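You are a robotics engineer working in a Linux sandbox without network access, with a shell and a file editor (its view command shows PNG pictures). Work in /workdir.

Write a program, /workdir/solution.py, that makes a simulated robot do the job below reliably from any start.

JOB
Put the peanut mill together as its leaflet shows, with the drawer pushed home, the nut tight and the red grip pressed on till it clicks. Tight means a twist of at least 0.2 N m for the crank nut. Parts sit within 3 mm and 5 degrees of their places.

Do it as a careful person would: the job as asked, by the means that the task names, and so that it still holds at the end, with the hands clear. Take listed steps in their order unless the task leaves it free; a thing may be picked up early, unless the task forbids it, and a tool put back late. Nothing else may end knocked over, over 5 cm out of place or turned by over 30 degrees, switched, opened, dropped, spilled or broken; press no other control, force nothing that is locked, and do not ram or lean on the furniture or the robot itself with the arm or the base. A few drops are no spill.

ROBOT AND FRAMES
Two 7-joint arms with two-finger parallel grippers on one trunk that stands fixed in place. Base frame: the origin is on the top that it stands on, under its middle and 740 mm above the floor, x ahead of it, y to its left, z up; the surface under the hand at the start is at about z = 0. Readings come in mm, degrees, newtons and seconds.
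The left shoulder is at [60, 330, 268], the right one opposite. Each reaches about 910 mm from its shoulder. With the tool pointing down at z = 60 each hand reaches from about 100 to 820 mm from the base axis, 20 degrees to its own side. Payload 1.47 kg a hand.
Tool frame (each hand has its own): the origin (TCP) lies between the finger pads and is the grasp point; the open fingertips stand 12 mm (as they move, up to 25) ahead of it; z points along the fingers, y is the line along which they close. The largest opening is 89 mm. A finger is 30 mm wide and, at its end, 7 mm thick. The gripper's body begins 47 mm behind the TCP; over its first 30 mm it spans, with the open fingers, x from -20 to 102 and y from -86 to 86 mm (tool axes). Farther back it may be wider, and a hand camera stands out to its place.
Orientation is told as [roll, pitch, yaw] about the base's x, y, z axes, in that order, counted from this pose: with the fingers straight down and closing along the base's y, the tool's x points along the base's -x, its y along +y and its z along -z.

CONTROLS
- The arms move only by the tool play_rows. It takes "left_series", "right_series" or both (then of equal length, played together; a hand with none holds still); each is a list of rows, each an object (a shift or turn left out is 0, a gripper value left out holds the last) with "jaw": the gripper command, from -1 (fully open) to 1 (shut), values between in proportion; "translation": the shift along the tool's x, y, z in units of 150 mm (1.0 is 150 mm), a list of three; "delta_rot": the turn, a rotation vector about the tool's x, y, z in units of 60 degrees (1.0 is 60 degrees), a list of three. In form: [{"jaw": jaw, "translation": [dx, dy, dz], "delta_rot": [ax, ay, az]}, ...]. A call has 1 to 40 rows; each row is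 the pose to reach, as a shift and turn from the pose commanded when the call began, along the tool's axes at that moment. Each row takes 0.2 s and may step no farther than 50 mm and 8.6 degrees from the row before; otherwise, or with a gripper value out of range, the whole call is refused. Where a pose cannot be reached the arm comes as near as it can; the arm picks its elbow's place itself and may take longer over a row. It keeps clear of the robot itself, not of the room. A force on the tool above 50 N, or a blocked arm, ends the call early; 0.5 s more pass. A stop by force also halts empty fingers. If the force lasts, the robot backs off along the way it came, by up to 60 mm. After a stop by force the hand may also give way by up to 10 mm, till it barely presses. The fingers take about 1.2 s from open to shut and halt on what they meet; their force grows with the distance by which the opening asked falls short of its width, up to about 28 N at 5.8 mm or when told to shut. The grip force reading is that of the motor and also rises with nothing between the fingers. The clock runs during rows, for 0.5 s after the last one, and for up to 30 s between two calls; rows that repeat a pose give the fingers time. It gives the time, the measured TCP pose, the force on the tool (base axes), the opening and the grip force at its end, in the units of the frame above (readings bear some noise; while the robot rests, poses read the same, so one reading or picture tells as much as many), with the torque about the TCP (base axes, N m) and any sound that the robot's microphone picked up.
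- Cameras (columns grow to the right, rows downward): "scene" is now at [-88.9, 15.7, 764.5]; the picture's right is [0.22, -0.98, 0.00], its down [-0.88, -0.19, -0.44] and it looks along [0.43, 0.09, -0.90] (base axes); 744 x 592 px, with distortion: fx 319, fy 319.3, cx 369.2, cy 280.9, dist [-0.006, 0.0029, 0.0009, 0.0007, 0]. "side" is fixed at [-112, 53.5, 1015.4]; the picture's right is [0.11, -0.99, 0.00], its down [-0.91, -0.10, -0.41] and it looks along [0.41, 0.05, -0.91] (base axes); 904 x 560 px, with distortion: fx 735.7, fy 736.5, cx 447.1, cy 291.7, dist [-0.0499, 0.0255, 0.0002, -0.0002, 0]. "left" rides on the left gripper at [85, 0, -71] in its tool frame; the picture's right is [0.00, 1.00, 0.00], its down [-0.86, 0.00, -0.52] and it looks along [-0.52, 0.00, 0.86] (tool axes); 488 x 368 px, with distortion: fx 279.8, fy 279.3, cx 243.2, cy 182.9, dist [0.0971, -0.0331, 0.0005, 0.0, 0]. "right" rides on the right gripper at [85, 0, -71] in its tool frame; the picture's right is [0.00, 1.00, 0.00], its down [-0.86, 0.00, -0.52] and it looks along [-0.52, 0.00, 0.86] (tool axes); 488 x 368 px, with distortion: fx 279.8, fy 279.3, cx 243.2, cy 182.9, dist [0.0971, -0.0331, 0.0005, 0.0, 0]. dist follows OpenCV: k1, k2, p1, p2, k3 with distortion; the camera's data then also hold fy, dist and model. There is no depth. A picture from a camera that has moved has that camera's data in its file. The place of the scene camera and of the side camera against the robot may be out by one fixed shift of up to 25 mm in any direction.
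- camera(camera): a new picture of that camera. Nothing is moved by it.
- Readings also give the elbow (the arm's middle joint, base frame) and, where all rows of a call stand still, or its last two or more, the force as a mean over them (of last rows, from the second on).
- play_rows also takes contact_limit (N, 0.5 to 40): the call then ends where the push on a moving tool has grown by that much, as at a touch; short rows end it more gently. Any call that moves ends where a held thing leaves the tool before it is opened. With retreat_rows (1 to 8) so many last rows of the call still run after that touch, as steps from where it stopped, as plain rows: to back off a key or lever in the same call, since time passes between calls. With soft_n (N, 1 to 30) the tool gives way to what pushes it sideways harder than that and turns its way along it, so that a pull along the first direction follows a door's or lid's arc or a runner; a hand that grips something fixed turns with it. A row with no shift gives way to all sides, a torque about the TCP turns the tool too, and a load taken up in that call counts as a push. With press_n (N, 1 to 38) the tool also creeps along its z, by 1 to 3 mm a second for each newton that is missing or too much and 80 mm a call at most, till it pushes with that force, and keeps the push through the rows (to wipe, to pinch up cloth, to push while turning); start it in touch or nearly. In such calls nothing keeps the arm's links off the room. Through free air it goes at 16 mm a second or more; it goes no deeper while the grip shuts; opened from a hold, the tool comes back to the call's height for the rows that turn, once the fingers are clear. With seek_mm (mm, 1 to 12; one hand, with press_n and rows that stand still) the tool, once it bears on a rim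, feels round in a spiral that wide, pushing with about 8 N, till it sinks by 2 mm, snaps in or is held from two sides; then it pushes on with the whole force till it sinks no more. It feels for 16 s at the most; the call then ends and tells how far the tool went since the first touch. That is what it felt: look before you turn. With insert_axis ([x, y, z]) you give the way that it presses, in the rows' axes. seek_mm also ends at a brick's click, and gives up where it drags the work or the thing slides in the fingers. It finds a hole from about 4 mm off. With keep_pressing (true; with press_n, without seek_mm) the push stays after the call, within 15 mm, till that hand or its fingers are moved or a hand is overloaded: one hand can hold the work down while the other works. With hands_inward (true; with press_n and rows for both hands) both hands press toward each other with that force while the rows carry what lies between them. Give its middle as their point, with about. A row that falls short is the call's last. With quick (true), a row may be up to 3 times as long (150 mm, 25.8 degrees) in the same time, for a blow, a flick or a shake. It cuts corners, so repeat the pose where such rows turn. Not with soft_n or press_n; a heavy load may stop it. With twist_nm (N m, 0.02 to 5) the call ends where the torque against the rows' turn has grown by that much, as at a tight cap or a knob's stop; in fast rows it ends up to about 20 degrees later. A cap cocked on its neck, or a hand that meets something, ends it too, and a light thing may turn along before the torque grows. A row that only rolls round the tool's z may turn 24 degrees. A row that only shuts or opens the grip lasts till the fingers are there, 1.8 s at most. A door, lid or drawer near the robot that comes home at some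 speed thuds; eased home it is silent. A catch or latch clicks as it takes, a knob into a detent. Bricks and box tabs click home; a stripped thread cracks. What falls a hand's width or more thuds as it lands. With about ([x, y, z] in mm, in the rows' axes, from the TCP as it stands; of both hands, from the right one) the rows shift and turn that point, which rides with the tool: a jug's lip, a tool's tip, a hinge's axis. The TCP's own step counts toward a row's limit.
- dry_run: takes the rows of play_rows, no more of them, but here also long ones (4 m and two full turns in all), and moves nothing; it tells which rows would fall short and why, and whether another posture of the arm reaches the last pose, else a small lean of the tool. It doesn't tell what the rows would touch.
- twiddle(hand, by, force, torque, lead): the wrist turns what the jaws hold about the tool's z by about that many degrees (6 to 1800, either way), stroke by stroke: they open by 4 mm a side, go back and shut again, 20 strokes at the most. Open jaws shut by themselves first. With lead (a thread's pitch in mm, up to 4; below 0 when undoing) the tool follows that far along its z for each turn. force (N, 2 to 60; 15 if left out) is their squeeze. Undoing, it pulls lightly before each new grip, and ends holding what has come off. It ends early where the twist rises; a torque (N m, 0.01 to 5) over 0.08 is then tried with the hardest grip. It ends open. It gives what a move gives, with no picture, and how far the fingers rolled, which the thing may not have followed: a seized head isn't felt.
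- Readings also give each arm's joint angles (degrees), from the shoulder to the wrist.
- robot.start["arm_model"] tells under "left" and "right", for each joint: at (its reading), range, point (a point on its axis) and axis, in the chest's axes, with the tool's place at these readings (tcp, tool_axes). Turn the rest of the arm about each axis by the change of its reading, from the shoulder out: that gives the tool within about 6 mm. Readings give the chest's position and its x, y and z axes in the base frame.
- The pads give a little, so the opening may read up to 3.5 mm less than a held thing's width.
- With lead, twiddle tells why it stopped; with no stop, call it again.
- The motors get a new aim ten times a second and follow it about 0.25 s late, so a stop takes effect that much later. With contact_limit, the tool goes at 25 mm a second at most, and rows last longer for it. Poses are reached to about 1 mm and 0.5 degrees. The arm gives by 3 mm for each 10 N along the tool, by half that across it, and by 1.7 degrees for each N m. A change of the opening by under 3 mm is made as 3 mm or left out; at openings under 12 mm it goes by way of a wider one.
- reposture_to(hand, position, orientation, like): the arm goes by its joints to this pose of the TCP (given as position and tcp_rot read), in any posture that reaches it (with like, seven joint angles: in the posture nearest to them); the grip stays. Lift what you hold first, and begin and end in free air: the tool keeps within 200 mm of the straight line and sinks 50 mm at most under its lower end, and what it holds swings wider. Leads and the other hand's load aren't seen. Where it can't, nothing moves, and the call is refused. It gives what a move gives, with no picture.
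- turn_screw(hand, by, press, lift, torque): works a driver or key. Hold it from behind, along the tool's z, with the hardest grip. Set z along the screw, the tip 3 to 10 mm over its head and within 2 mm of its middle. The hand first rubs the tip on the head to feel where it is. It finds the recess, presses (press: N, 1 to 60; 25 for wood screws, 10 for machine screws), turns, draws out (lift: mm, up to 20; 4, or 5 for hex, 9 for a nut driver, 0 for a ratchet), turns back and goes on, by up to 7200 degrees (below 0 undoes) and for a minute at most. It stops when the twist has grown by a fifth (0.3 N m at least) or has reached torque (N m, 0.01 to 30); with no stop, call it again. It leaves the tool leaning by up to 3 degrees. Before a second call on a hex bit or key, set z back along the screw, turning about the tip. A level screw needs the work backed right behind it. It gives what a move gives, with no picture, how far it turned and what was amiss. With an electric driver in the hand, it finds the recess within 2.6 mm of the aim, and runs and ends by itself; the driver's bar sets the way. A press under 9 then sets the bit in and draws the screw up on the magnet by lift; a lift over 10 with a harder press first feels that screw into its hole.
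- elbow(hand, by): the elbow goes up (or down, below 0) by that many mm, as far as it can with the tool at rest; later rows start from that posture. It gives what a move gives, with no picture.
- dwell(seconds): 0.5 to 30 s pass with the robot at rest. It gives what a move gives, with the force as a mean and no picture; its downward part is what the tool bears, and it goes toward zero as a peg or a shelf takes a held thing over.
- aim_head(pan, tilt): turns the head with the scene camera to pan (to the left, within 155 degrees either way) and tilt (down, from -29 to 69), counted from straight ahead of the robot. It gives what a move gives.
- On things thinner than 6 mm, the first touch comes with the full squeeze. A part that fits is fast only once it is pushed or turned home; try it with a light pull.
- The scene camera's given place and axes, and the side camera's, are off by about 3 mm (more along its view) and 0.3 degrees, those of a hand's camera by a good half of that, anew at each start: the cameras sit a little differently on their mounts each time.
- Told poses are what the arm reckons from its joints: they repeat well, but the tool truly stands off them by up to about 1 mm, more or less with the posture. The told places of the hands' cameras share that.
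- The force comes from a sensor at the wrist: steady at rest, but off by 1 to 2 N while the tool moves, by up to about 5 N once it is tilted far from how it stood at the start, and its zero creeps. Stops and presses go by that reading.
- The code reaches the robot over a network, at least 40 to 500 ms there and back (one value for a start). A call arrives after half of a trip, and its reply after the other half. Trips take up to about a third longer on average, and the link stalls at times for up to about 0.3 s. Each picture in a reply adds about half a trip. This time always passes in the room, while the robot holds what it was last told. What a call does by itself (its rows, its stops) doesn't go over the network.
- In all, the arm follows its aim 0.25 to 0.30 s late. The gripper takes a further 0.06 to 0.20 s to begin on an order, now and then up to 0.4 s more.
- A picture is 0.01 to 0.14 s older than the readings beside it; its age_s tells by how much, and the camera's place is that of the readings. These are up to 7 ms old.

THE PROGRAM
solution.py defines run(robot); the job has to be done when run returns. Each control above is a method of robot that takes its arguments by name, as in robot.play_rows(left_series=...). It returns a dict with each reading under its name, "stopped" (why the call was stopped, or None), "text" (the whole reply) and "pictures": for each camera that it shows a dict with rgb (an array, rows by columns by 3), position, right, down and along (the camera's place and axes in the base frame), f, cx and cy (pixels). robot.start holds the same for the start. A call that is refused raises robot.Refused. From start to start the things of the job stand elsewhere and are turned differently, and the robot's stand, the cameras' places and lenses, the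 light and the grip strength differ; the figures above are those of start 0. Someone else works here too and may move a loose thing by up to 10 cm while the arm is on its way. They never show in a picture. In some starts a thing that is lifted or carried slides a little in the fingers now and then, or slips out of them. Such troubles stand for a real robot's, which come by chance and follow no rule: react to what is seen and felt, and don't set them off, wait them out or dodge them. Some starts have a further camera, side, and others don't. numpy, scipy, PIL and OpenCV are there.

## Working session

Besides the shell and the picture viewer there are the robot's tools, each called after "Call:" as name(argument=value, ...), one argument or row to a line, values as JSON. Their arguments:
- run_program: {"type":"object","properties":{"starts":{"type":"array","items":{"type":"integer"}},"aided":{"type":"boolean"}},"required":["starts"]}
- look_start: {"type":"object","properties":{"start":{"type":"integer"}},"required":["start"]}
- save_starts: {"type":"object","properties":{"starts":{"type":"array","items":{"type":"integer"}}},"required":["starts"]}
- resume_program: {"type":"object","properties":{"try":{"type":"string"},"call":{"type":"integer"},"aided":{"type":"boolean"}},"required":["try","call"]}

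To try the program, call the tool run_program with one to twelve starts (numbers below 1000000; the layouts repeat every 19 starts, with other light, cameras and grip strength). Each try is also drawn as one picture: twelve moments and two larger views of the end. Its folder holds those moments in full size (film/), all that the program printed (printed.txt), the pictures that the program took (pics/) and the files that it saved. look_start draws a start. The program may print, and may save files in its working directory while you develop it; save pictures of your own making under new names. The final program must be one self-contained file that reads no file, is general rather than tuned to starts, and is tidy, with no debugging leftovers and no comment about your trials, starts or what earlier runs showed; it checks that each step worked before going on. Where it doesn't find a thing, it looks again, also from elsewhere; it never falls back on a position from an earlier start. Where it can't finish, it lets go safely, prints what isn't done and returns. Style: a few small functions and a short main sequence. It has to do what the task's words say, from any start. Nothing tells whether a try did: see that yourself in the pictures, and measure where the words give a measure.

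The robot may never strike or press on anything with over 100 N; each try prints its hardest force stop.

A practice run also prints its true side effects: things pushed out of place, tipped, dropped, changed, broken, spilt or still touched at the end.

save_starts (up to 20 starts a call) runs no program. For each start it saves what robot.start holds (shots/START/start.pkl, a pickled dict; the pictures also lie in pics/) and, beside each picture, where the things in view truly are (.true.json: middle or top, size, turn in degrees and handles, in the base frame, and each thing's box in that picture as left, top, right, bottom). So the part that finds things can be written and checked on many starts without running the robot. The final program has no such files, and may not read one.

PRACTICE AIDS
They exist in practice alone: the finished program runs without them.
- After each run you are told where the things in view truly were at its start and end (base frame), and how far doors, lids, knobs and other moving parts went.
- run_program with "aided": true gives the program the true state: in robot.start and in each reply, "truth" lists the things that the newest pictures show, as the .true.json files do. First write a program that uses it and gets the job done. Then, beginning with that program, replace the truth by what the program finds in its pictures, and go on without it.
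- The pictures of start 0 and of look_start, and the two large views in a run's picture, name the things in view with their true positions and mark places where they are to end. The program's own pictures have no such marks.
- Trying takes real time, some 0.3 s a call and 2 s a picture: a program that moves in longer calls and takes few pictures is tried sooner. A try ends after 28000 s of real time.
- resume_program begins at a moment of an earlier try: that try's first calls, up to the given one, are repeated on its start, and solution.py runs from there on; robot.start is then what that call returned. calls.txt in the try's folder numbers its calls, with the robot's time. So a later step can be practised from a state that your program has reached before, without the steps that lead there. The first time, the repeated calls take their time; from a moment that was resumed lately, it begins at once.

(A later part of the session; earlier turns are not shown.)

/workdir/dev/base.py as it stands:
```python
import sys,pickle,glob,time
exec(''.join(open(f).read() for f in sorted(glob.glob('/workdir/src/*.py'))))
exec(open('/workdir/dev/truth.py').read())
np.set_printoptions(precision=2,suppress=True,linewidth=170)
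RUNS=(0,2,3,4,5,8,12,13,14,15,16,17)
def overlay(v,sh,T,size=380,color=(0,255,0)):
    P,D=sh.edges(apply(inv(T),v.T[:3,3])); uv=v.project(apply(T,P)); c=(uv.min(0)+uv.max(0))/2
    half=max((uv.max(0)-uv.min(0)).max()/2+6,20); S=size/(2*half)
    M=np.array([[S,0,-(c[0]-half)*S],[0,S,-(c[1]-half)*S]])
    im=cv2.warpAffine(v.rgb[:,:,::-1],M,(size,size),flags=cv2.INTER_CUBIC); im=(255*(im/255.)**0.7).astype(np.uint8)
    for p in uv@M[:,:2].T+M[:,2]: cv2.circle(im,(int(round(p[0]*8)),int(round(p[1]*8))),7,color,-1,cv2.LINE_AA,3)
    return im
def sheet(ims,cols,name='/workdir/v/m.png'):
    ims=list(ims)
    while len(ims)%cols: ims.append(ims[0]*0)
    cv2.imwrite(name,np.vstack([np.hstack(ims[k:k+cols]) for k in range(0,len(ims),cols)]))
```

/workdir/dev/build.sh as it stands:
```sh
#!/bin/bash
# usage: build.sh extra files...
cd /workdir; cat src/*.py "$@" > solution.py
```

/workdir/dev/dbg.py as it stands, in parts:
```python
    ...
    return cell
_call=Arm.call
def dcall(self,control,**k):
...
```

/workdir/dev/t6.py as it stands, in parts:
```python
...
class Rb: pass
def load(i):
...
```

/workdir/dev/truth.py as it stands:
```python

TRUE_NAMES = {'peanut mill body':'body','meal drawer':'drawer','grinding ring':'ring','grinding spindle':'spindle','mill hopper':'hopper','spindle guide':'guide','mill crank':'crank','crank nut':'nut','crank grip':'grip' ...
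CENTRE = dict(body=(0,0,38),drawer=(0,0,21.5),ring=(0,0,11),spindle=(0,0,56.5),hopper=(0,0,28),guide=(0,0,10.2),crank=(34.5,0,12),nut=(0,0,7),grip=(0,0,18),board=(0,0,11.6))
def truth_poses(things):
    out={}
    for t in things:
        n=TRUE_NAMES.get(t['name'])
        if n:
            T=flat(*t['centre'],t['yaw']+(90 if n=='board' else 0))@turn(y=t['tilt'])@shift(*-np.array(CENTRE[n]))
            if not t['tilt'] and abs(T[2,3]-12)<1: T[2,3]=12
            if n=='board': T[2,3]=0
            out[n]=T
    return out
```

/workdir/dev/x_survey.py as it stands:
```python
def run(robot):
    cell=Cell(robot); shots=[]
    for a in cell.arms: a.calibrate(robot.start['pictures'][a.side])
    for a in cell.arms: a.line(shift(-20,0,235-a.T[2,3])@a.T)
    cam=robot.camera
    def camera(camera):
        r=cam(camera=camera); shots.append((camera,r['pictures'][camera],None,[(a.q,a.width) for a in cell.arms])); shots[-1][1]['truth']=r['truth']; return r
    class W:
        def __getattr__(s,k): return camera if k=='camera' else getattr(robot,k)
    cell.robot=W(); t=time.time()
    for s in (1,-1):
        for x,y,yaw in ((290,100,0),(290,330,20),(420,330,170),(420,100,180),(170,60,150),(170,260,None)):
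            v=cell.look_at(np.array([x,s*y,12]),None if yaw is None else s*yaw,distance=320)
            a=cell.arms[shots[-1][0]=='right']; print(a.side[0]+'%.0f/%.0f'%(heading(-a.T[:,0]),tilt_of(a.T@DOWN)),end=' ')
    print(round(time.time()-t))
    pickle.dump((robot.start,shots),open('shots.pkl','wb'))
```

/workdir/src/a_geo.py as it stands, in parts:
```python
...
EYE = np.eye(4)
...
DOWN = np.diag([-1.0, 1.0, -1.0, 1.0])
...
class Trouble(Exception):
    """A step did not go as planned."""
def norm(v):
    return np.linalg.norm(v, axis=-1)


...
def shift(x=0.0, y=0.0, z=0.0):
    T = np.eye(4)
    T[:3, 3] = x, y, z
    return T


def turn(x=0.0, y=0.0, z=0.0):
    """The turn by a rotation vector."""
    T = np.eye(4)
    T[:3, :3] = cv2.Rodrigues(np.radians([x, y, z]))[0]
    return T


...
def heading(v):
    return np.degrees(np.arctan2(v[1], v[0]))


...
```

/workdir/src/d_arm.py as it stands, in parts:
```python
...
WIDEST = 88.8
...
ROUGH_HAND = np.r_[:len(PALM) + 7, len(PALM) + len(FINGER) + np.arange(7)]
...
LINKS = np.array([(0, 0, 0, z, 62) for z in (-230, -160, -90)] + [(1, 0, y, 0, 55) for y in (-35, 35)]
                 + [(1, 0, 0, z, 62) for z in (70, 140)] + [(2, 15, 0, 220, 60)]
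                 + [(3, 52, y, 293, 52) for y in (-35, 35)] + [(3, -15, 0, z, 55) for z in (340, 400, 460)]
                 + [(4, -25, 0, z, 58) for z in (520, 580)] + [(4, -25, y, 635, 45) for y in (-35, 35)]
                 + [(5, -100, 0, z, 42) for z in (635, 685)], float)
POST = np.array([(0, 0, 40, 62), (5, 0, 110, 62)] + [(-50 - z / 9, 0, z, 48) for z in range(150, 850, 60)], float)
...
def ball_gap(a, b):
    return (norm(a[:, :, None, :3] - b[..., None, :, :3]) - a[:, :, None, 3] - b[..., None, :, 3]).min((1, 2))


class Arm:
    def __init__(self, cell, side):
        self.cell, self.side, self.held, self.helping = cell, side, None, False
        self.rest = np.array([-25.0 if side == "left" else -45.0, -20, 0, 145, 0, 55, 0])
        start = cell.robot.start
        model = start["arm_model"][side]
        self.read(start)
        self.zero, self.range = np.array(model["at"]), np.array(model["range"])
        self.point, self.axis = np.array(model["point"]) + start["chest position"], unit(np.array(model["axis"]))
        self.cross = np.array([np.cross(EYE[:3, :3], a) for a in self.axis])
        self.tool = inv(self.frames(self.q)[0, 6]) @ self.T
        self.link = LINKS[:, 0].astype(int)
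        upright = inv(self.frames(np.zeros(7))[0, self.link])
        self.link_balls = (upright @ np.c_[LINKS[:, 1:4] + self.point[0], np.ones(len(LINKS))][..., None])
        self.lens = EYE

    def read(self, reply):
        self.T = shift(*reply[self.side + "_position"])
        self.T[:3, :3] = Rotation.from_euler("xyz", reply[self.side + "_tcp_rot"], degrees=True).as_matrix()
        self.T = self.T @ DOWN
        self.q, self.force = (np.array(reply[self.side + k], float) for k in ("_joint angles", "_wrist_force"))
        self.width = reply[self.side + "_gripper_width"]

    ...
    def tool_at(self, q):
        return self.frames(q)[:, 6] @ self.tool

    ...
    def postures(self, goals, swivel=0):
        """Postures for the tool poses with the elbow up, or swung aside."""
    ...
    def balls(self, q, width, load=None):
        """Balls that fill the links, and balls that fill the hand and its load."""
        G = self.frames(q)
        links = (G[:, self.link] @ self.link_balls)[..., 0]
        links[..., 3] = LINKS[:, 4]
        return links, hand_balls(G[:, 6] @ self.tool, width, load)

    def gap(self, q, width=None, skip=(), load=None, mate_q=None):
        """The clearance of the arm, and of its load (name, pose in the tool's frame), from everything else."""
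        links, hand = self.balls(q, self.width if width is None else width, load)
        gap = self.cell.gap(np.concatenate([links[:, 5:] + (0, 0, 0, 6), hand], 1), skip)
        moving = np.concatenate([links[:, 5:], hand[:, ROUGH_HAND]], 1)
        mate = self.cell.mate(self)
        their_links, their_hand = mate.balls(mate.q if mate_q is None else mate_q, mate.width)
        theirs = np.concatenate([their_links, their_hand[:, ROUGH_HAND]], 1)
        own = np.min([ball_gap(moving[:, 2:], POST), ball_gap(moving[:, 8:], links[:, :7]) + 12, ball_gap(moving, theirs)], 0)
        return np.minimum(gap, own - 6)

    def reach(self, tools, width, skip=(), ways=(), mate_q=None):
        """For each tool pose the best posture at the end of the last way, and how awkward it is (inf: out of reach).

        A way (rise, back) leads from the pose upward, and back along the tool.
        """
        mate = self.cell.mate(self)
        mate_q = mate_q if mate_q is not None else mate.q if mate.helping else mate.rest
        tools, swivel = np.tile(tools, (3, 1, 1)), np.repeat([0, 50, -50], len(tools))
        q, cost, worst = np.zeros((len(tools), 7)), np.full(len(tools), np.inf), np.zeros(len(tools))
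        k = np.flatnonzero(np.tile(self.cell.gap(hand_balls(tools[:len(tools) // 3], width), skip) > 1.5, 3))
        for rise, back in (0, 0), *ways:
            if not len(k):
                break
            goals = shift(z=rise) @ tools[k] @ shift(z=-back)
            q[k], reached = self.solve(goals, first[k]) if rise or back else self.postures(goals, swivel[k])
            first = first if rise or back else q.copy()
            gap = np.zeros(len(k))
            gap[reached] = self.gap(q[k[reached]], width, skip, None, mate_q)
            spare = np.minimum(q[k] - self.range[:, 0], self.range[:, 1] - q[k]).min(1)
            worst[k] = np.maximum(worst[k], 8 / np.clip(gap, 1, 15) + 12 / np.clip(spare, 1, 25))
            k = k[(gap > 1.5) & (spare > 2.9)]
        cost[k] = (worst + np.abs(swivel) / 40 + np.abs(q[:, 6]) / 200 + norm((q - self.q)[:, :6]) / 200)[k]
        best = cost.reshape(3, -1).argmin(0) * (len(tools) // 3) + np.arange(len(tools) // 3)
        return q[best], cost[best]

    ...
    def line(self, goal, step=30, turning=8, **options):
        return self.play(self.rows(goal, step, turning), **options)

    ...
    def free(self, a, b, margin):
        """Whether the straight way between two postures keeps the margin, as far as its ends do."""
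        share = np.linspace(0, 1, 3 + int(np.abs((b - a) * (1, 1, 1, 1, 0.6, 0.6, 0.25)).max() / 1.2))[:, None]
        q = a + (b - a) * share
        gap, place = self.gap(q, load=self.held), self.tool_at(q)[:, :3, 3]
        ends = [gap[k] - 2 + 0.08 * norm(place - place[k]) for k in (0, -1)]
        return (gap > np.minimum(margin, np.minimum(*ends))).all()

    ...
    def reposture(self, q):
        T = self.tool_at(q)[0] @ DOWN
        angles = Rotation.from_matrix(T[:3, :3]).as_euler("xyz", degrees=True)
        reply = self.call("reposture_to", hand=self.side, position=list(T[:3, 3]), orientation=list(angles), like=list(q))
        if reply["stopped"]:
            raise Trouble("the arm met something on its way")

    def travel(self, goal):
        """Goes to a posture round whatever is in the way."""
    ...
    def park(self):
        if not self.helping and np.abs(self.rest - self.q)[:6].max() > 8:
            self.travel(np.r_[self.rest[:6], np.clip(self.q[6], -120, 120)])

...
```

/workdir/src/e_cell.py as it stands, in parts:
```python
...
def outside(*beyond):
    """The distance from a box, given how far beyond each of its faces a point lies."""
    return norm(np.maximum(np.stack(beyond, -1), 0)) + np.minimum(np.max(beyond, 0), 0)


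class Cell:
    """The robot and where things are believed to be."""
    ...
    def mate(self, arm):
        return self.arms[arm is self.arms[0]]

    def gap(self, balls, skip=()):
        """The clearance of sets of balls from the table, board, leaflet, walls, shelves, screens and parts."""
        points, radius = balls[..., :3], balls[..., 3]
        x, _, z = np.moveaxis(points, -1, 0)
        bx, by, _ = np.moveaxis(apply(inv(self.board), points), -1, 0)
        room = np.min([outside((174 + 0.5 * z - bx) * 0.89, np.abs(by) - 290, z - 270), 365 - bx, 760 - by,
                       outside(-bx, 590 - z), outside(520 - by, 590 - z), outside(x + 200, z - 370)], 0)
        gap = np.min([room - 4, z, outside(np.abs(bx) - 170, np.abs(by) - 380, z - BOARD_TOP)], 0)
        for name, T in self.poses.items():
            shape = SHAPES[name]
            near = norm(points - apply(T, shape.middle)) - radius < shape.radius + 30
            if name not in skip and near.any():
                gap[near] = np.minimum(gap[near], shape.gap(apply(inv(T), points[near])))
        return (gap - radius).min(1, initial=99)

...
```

Call:
run_program(
  starts=[28],
  aided=true,
)

```text
start 28: the program crashed; ended at 19 s after 18 calls; force stops 0; side effects: none; picture: runs/019_start28/film.png
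truly, at the start (base frame, mm): peanut mill body middle [360.0, 0.0, 50.0], turned -90.0 degrees; meal drawer middle [283.0, 163.0, 34.0], turned 144.0 degrees; grinding ring middle [259.0, -125.0, 23.0], turned 10.0 degrees; grinding spindle middle [367.0, -344.0, 69.0], turned 72.0 degrees; mill hopper middle [459.0, 330.0, 40.0], turned -153.0 degrees; spindle guide middle [455.0, 155.0, 22.0], turned -90.0 degrees; mill crank middle [430.0, -329.0, 24.0], turned 67.0 degrees; crank nut middle [351.0, -116.0, 19.0], turned 87.0 degrees; crank grip middle [164.0, -352.0, 13.0], turned 73.0 degrees; peanut mill board middle [370.0, 0.0, 12.0], turned -90.0 degrees; peanut mill leaflet middle [642.0, 0.0, 133.0], turned -90.0 degrees
truly, at the end (base frame, mm): peanut mill body middle [360.0, 0.0, 50.0], turned -90.0 degrees; meal drawer middle [283.0, 163.0, 34.0], turned 144.0 degrees; grinding ring middle [259.0, -125.0, 23.0], turned 10.0 degrees; grinding spindle middle [367.0, -344.0, 69.0], turned 72.0 degrees; mill hopper middle [459.0, 330.0, 40.0], turned -153.0 degrees; spindle guide middle [455.0, 155.0, 22.0], turned -90.0 degrees; mill crank middle [430.0, -329.0, 24.0], turned 67.0 degrees; crank nut middle [351.0, -116.0, 19.0], turned 87.0 degrees; crank grip middle [164.0, -352.0, 13.0], turned 73.0 degrees; peanut mill board middle [370.0, 0.0, 12.0], turned -90.0 degrees
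l0/18 l20/18 l160/18 l-180/18 l140/18 REFUSED reposture_to [ 71. -48.   2. 160. -10.  53.  37.] [ 53. -69.   1. 162. -13.  99. 133.] it found no way there; nothing moved [15.]
REFUSED reposture_to [ 71. -48.   2. 160. -10.  53.  37.] [ 53. -69.   1. 162. -13.  99. 133.] it found no way there; nothing moved [15.]
REFUSED reposture_to [ 71. -48.   2. 160. -10.  53.  37.] [ 53. -69.   1. 162. -13.  99. 133.] it found no way there; nothing moved [15.]
REFUSED reposture_to [ 71. -48.   2. 160. -10.  53.  37.] [ 53. -69.   1. 162. -13.  99. 133.] it found no way there; nothing moved [15.]
Traceback (most recent call last):
  File "solution.py", line 766, in run
    v=cell.look_at(np.array([x,s*y,12]),None if yaw is None else s*yaw,distance=320)
  File "solution.py", line 685, in look_at
    arm.go(q)
    ~~~~~~^^^
  File "solution.py", line 624, in go
    self.travel(posture)
    ~~~~~~~~~~~^^^^^^^^^
  File "solution.py", line 616, in travel
    raise Trouble("the %s arm finds no way" % self.side)
<run_path>.Trouble: the left arm finds no way
```

```bash
cd /workdir && cat > dev/x_self.py <<'E'
def run(robot):
    cell=Cell(robot); Arm.call=_call; L,R=cell.arms; rng=np.random.default_rng(1); out=[]
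    for a in cell.arms: a.line(shift(-20,0,235-a.T[2,3])@a.T)
    cell.poses={}
    for arm in cell.arms:
        cell.mate(arm).park(); s=1 if arm is L else -1
        n=3000; P=np.c_[rng.uniform(80,330,n),s*rng.uniform(-150,400,n),rng.uniform(170,290,n)]
        tools=np.array([shift(*p)@turn(z=rng.uniform(0,360))@turn(y=rng.uniform(-40,70))@DOWN@turn(z=180*(rng.random()<.0)) for p in P])
        q,ok=arm.postures(tools,rng.choice([0,0,50,-50],n)); q=q[ok]; g=arm.gap(q)
        low=arm.balls(q,WIDEST)[1]; low=(low[...,2]-low[...,3]).min(1)
        q=q[(g>0)&(g<45)&(low>135)][:45]
        for goal in q:
            safe=np.r_[goal[0],0,0,120,0,55,goal[6]]; safe[0]=np.clip(heading(arm.tool_at(goal)[0,:2,3]-arm.point[0,:2])*np.sign(arm.axis[0,2]),-20,45)
            safe[1]=-12
            try: arm.travel(safe)
            except Trouble: continue
            if not arm.free(safe,goal,1): continue
            for f in (.3,.5,.7,.8,.9,1):
                k=safe+(goal-safe)*f
                try: arm.reposture(k); out.append((arm.side,k,arm.q,1))
                except robot.Refused: out.append((arm.side,k,arm.q,0)); break
    print(len(out),sum(o[3] for o in out)); pickle.dump((robot.start,out),open('self.pkl','wb'))
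E
dev/build.sh dev/truth.py dev/dbg.py dev/x_self.py; cd dev; cat > t7.py <<'E'
from t6 import *
c,V,TP=load(3); L,R=c.arms
for q1 in (-20,0,45): print(L.tool_at(np.r_[q1,-12,0,120,0,55,0])[0,:3,3],L.gap(np.r_[q1,-12,0,120,0,55,0],mate_q=R.rest), R.gap(np.r_[q1,-12,0,120,0,55,0],mate_q=L.rest))
E
python t7.py
```

```text
[515.47 495.61 319.3 ] [-28.52] [-28.51]
[544.62 329.89 319.3 ] [-28.52] [-28.51]
[402.55 -12.66 319.3 ] [-17.87] [-17.63]
```

```bash
cd /workdir && python - <<'E'
p='dev/x_self.py'; s=open(p).read()
a=s.index('            safe=np.r_'); b=s.index('            try: arm.travel')
s=s[:a]+'            safe=np.r_[np.clip(goal[0]+goal[2],-20,75),arm.rest[1:6],goal[6]]\n'+s[b:]
open(p,'w').write(s)
E
dev/build.sh dev/truth.py dev/dbg.py dev/x_self.py; cd dev; cat > t7.py <<'E'
from t6 import *
c,V,TP=load(3); L,R=c.arms
for q1 in (-20,0,45,75): q=np.r_[q1,L.rest[1:]]; print(L.tool_at(q)[0,:3,3],L.gap(q,mate_q=R.rest), R.gap(q,mate_q=L.rest))
E
python t7.py
```

```text
[388.7  449.5  181.36] [71.18] [71.03]
[409.73 329.91 181.36] [63.52] [63.36]
[307.19  82.74 181.36] [89.95] [99.]
[150.41  -7.66 181.36] [46.64] [46.91]
```

Call:
run_program(
  starts=[28],
  aided=true,
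)

```text
start 28: the program crashed; ended at 306 s after 246 calls; force stops 0; side effects: none; picture: runs/020_start28/film.png
truly, at the start (base frame, mm): peanut mill body middle [360.0, 0.0, 50.0], turned -90.0 degrees; meal drawer middle [283.0, 163.0, 34.0], turned 144.0 degrees; grinding ring middle [259.0, -125.0, 23.0], turned 10.0 degrees; grinding spindle middle [367.0, -344.0, 69.0], turned 72.0 degrees; mill hopper middle [459.0, 330.0, 40.0], turned -153.0 degrees; spindle guide middle [455.0, 155.0, 22.0], turned -90.0 degrees; mill crank middle [430.0, -329.0, 24.0], turned 67.0 degrees; crank nut middle [351.0, -116.0, 19.0], turned 87.0 degrees; crank grip middle [164.0, -352.0, 13.0], turned 73.0 degrees; peanut mill board middle [370.0, 0.0, 12.0], turned -90.0 degrees; peanut mill leaflet middle [642.0, 0.0, 133.0], turned -90.0 degrees
truly, at the end (base frame, mm): peanut mill body middle [360.0, 0.0, 50.0], turned -90.0 degrees; meal drawer middle [283.0, 163.0, 34.0], turned 144.0 degrees; grinding ring middle [259.0, -125.0, 23.0], turned 10.0 degrees; grinding spindle middle [367.0, -344.0, 69.0], turned 72.0 degrees; mill hopper middle [459.0, 330.0, 40.0], turned -153.0 degrees; spindle guide middle [455.0, 155.0, 22.0], turned -90.0 degrees; mill crank middle [430.0, -329.0, 24.0], turned 67.0 degrees; crank nut middle [351.0, -116.0, 19.0], turned 87.0 degrees; crank grip middle [164.0, -352.0, 13.0], turned 73.0 degrees; peanut mill board middle [370.0, 0.0, 12.0], turned -90.0 degrees; peanut mill leaflet middle [642.0, 0.0, 133.0], turned -90.0 degrees
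Traceback (most recent call last):
  File "solution.py", line 772, in run
    try: arm.reposture(k); out.append((arm.side,k,arm.q,1))
         ~~~~~~~~~~~~~^^^
  File "solution.py", line 600, in reposture
    raise Trouble("the arm met something on its way")
<run_path>.Trouble: the arm met something on its way
```

```bash
cd /workdir && tail -3 runs/020_start28/calls.txt; python - <<'E'
p='dev/x_self.py'; s=open(p).read()
s=s.replace("Arm.call=_call;","")
s=s.replace("                except robot.Refused: out","                except Trouble: out.append((arm.side,k,arm.q,-1)); break\n                except robot.Refused: out")
s=s.replace("def run(robot):","def run(robot):\n    global VERB; VERB=False")
open(p,'w').write(s)
p='dev/dbg.py'; s=open(p).read()
a=s.index('_call=Arm.call')
s=s[:a]+'''_call=Arm.call; VERB=True
def dcall(self,control,**k):
    q0=self.q
    try:
        r=_call(self,control,**k)
        if control=='reposture_to' and (r['stopped'] or np.abs(self.q-k['like']).max()>15): print('STOPPED',q0.round(),np.round(k['like']),self.q.round(),r['stopped'])
        return r
    except self.cell.robot.Refused as e:
        if VERB: print('REFUSED',control,self.q.round(),np.round(k.get('like',0)),str(e)[:300], self.gap(np.array(k['like'])).round() if 'like' in k else '')
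        raise
Arm.call=dcall
'''
open(p,'w').write(s)
E
dev/build.sh dev/truth.py dev/dbg.py dev/x_self.py
```

```text
237 304.4 s reposture_to
238 305.3 s reposture_to
239 306.3 s reposture_to
```

Call:
run_program(
  starts=[28],
  aided=true,
)

```text
start 28: the program ran to its end; ended at 830 s after 652 calls; force stops 0; side effects: none; picture: runs/021_start28/film.png
truly, at the start (base frame, mm): peanut mill body middle [360.0, 0.0, 50.0], turned -90.0 degrees; meal drawer middle [283.0, 163.0, 34.0], turned 144.0 degrees; grinding ring middle [259.0, -125.0, 23.0], turned 10.0 degrees; grinding spindle middle [367.0, -344.0, 69.0], turned 72.0 degrees; mill hopper middle [459.0, 330.0, 40.0], turned -153.0 degrees; spindle guide middle [455.0, 155.0, 22.0], turned -90.0 degrees; mill crank middle [430.0, -329.0, 24.0], turned 67.0 degrees; crank nut middle [351.0, -116.0, 19.0], turned 87.0 degrees; crank grip middle [164.0, -352.0, 13.0], turned 73.0 degrees; peanut mill board middle [370.0, 0.0, 12.0], turned -90.0 degrees; peanut mill leaflet middle [642.0, 0.0, 133.0], turned -90.0 degrees
truly, at the end (base frame, mm): peanut mill body middle [360.0, 0.0, 50.0], turned -90.0 degrees; meal drawer middle [283.0, 163.0, 34.0], turned 144.0 degrees; grinding ring middle [259.0, -125.0, 23.0], turned 10.0 degrees; grinding spindle middle [367.0, -344.0, 69.0], turned 72.0 degrees; mill hopper middle [459.0, 330.0, 40.0], turned -153.0 degrees; spindle guide middle [455.0, 155.0, 22.0], turned -90.0 degrees; mill crank middle [430.0, -329.0, 24.0], turned 67.0 degrees; crank nut middle [351.0, -116.0, 19.0], turned 87.0 degrees; crank grip middle [164.0, -352.0, 13.0], turned 73.0 degrees; peanut mill board middle [370.0, 0.0, 12.0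], turned -90.0 degrees; peanut mill leaflet middle [642.0, 0.0, 133.0], turned -90.0 degrees
STOPPED [  9. -54.  39. 156.  46.  52. 149.] [  5. -58.  43. 157.  51.  51. 149.] [  7. -56.  41. 156.  48.  51. 149.] stopped (left hand): the arm was blocked; the commanded pose is now the measured one
STOPPED [104.  -5. -20. 135. -24.  61. 123.] [123.   0. -35. 131. -34.  63. 124.] [105.   0. -16. 131. -35.  63. 124.] None
STOPPED [ 18.  -3.  35. 114.  -4.  91. -10.] [  2.  -2.  50. 110.  -3.  95. -10.] [ 18.  -1.  35. 110.  -4.  96. -10.] None
513 500
```

```bash
cd /workdir/dev; cat > t7.py <<'E'
from t6 import *
st,out=pickle.load(open('../runs/021_start28/self.pkl','rb')); rb=Rb(); rb.start=st; c=Cell(rb)
rows=[]
for side,k,q,ok in out:
    a=c.arms[side=='right']; m=c.mate(a); links,hand=a.balls(k,WIDEST); H=hand[:,ROUGH_HAND]
    moving=np.concatenate([links[:,5:],H],1)
    D=norm(moving[0,8:,None,:3]-links[0,:7,:3])-moving[0,8:,None,3]-links[0,:7,3]; i,j=np.unravel_index(D.argmin(),D.shape)
    P=norm(moving[0,2:,None,:3]-POST[:,:3])-moving[0,2:,None,3]-POST[:,3]; i2,j2=np.unravel_index(P.argmin(),P.shape)
    th=np.concatenate(m.balls(m.rest,WIDEST),1)
    rows.append((ok,D.min(),i+13,j,P.min(),i2+7,j2,ball_gap(moving,th)[0],c.gap(np.concatenate([links[:,5:],hand],1))[0],*k))
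R=np.array(rows); np.set_printoptions(precision=0); print(len(LINKS))
print(R[R[:,0]<1]); G=R[R[:,0]==1]; print(G[np.argsort(G[:,1])[:10]]); print(G[np.argsort(G[:,4])[:8]]); print(G[np.argsort(G[:,7])[:3]]);print(G[np.argsort(G[:,8])[:5]])
E
python t7.py
```

```text
19
[[   0.   18.   36.    3.   20.    9.    7.  240.   78.  -68.  -70.   41.  150.   21.  114.  140.]
 [   0.  198.   13.    6.  113.   36.    5.   48.   99.   76.    0.   -0.  115.   20.   71. -111.]
 [   0.   29.   43.    3.  145.   15.    8.  301.   26.   77.  -50.    0.  149.  -10.  111.  -21.]
 [   0.   10.   36.    4.  129.   50.    1.  357.   63.   74.  -72.    0.  171.    0.   81.  154.]
 [   0.  260.   13.    6.  104.    8.    7.   37.   99.   77.   42.   -0.   76.  -30.  115.  148.]
 [   0.   17.   43.    3.  209.    8.    8.  486.   61.    5.  -44.    0.  147.   -7.  117.  -11.]
 [   0.    5.   36.    3.  148.   51.    1.  376.   78.   72.  -91.    1.  174.   -9.   89. -128.]
 [  -1.   94.   13.    6.  122.   13.    7.  280.    9.    5.  -58.   43.  157.   51.   51.  149.]
 [   0.  197.   13.    6.   38.   15.    7.   54.   99.  143.   -2.  -50.  115.  -42.   74.  108.]
 [   0.    5.   43.    3.  203.   42.    4.  394.   45.   51.  -63.    0.  158.   -3.  111.   -6.]
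 [   0.  242.   13.    6.  112.   50.    1.   35.   93.   61.   34.    0.   90.   49.  107. -138.]
 [   0.   -5.   48.    2.  122.   44.    1.  380.   29.   26.  -62.   -1.  173.   25.   96. -138.]]
[[   1.   -3.   35.    4.  269.   41.    1.  511.   48.   55.  -81.  -40.  162.  -26.  113.   39.]
 [   1.    3.   46.    3.  204.   36.    5.  418.   97.  112.  -88.  -24.  154.  -33.  119.  -46.]
 [   1.    8.   47.    3.  182.   36.    5.  397.   99.  108.  -82.  -21.  153.  -30.  113.  -46.]
 [   1.   10.   47.    2.  137.   44.    1.  384.   40.   26.  -58.   -1.  170.   22.   92. -138.]
 [   1.   11.   36.    4.  242.   48.    1.  458.   36.   83.  -59.  -44.  155.  -26.  116. -162.]
 [   1.   12.   36.    4.  232.   48.    1.  451.   21.   79.  -55.  -40.  154.  -23.  110. -162.]
 [   1.   16.   35.    4.  275.   43.    1.  506.   43.   51.  -75.  -36.  160.  -23.  107.   39.]
 [   1.   17.   41.    3.  175.   16.    7.  359.   99.   63.  -52.    1.  158.  -32.  104.  131.]
 [   1.   17.   48.    4.  213.   15.    7.  359.   25.   91.  -58.  -23.  158.  -43.  111.  142.]
 [   1.   18.   48.    4.  227.   15.    7.  378.   38.   95.  -63.  -27.  159.  -49.  118.  142.]]
[[  1. 176.  13.   6.   9.  16.   5.  55.  99. 144.   9. -50. 125. -49.  67. 124.]
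 [  1. 149.  13.   6.  12.  16.   6.  66.  99.  94.  -7.  -0. 136. -33.  46. -90.]
 [  1. 111.  13.   6.  12.  51.   1. 162.  99.  74. -19.  -0. 151.  43.  44.  80.]
 [  1. 112.  13.   6.  15.  50.   1. 160.  99.  74. -19.  -0. 150.  39.  46.  80.]
 [  1. 140.  13.   6.  18.  36.   1. 165.  99. 145. -18. -49. 140. -44.  82. -38.]
 [  1. 114.  13.   6.  18.  50.   1. 159.  99.  74. -19.  -0. 150.  34.  47.  80.]
 [  1.  86.  13.   6.  20.  17.   6. 246.  99. 101. -35.   1. 160. -28.  71. 128.]
 [  1.  29.  36.   3.  20.   8.   6. 256.  71. -63. -65.  37. 150.  19. 108. 140.]]
[[   1.  233.   13.    6.  105.   50.    1.   52.   91.   61.   29.    0.   96.   44.  102. -138.]
 [   1.  176.   13.    6.    9.   16.    5.   55.   99.  144.    9.  -50.  125.  -49.   67.  124.]
 [   1.  251.   13.    6.  113.    8.    7.   56.   99.   76.   35.   -0.   84.  -26.  108.  148.]]
[[   1.   94.   13.    6.  173.    8.    7.  471.    8.   -8.  -64.   -0.  157.   13.   74.  -47.]
 [   1.  236.   13.    6.  202.    9.    8.  212.   10.   52.   16.   -0.   94.    9.  107. -166.]
 [   1.   91.   13.    6.  260.   12.    8.  448.   13.   15.  -64.   -0.  158.   16.   71.  -49.]
 [   1.   19.   36.    4.  224.   48.    1.  443.   15.   75.  -51.  -35.  153.  -21.  104. -162.]
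 [   1.   91.   48.    3.  261.   13.    8.  461.   15.   18.  -64.    0.  157.  -13.   80. -116.]]
```

```bash
cd /workdir/dev; cat >> t7.py <<'E'
print()
for side,k,q,ok in out:
    a=c.arms[side=='right']; m=c.mate(a); links,hand=a.balls(q if ok<0 else k,WIDEST); moving=np.concatenate([links[:,5:],hand[:,ROUGH_HAND]],1)[0]
    th=np.concatenate(m.balls(m.rest,WIDEST),1)[0]; D=norm(moving[:,None,:3]-th[:,:3])-moving[:,None,3]-th[:,3]; i,j=np.unravel_index(D.argmin(),D.shape)
    if D.min()<70: print(ok,side,D.min().round(),i+5,j)
    g=c.gap(links[0][:,None])
    if g[5:].min()<16: print('room',ok,side,g[5:].min().round(),g[5:].argmin()+5,links[0,g[5:].argmin()+5])
    if ok<0: print(g,links[0,7:12])
E
python t7.py | tail -n +40
```

```text
1 left 60.0 48 4
0 left 48.0 48 4
1 left 68.0 15 6
1 left 56.0 17 4
0 left 37.0 15 4
room 1 left 8.0 7 [-129.  304.  379.   60.]
[-24.  46.  99.  99.  99.  99.  80.  27.  25.  72.  99.  99.  99.  99.  99.  99.  99.  99.  99.] [[-115.  343.  402.   60.]
 [-178.  299.  448.   52.]
 [-145.  348.  486.   52.]
 [-121.  265.  508.   55.]
 [ -68.  242.  492.   55.]]
1 left 65.0 17 7
0 left 54.0 17 7
room 1 left 15.0 10 [ 95. 495. 531.  55.]
1 right 52.0 41 3
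0 right 35.0 41 3
room 1 right 15.0 7 [-121. -388.  379.   60.]
1 right 55.0 49 3
1 right 70.0 41 3
1 right 66.0 41 3
1 right 67.0 49 3
room 1 right 15.0 13 [278. -53. 533.  58.]
room 1 right 10.0 13 [289. -39. 531.  58.]
room 1 right 13.0 7 [-124. -379.  379.   60.]
room 1 right 16.0 15 [326. -34. 526.  45.]
```

```bash
cd /workdir && python - <<'E'
p='src/d_arm.py'; s=open(p).read()
a=s.index('        own = np.min('); b=s.index('    def reach')
s=s[:a]+'''        return np.min([gap, ball_gap(moving[:, 2:], POST) - 6, ball_gap(moving[:, 8:], links[:, :7]) - 30,
                       ball_gap(moving, theirs[:, :8]) - 55, ball_gap(moving, theirs[:, 8:]) - 6], 0)

'''+s[b:]
s=s.replace('''        self.lens = EYE
''','''        self.lens, self.shunned = EYE, []
''')
s=s.replace('''        best = cost.reshape(3, -1)''','''        for posture in self.shunned:
            cost += 20 * (np.abs(q - posture).max(1) < 20)
        best = cost.reshape(3, -1)''')
s=s.replace('''        raise Trouble("the %s arm finds no way" % self.side)
''','''        self.shunned.append(goal)
        raise Trouble("the %s arm finds no way" % self.side)
''')
open(p,'w').write(s)
p='src/e_cell.py'; s=open(p).read()
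s=s.replace("outside(x + 200, z - 370)","outside(x + 195, z - 420)")
open(p,'w').write(s)
E
dev/build.sh dev/truth.py dev/dbg.py dev/x_survey.py
```

```text
(no output)
```

Call:
run_program(
  starts=[19],
  aided=true,
)

```text
start 19: the program ran to its end; ended at 44 s after 30 calls; force stops 0; side effects: none; picture: runs/022_start19/film.png
truly, at the start (base frame, mm): peanut mill body middle [361.0, 30.0, 50.0], turned -95.0 degrees; meal drawer middle [214.0, 185.0, 34.0], turned -35.0 degrees; grinding ring middle [195.0, 42.0, 23.0], turned -170.0 degrees; grinding spindle middle [348.0, -94.0, 22.0], turned 63.0 degrees; mill hopper middle [403.0, 380.0, 40.0], turned 69.0 degrees; spindle guide middle [363.0, 199.0, 22.0], turned 23.0 degrees; mill crank middle [481.0, -209.0, 24.0], turned -44.0 degrees; crank nut middle [386.0, -248.0, 19.0], turned -175.0 degrees; crank grip middle [120.0, -254.0, 13.0], turned 63.0 degrees; peanut mill board middle [351.0, 65.0, 12.0], turned -91.0 degrees; peanut mill leaflet middle [643.0, 82.0, 133.0], turned -90.0 degrees
truly, at the end (base frame, mm): peanut mill body middle [361.0, 30.0, 50.0], turned -95.0 degrees; meal drawer middle [214.0, 185.0, 34.0], turned -35.0 degrees; grinding ring middle [195.0, 42.0, 23.0], turned -170.0 degrees; grinding spindle middle [348.0, -94.0, 22.0], turned 63.0 degrees; mill hopper middle [403.0, 380.0, 40.0], turned 69.0 degrees; spindle guide middle [363.0, 199.0, 22.0], turned 23.0 degrees; mill crank middle [481.0, -209.0, 24.0], turned -44.0 degrees; crank nut middle [386.0, -248.0, 19.0], turned -175.0 degrees; crank grip middle [120.0, -254.0, 13.0], turned 63.0 degrees; peanut mill board middle [351.0, 65.0, 12.0], turned -91.0 degrees
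l-0/18 l20/18 l160/18 l180/18 l140/18 l-100/30 r0/18 r-20/18 r-160/18 r-180/18 r-140/18 r100/30 34
```

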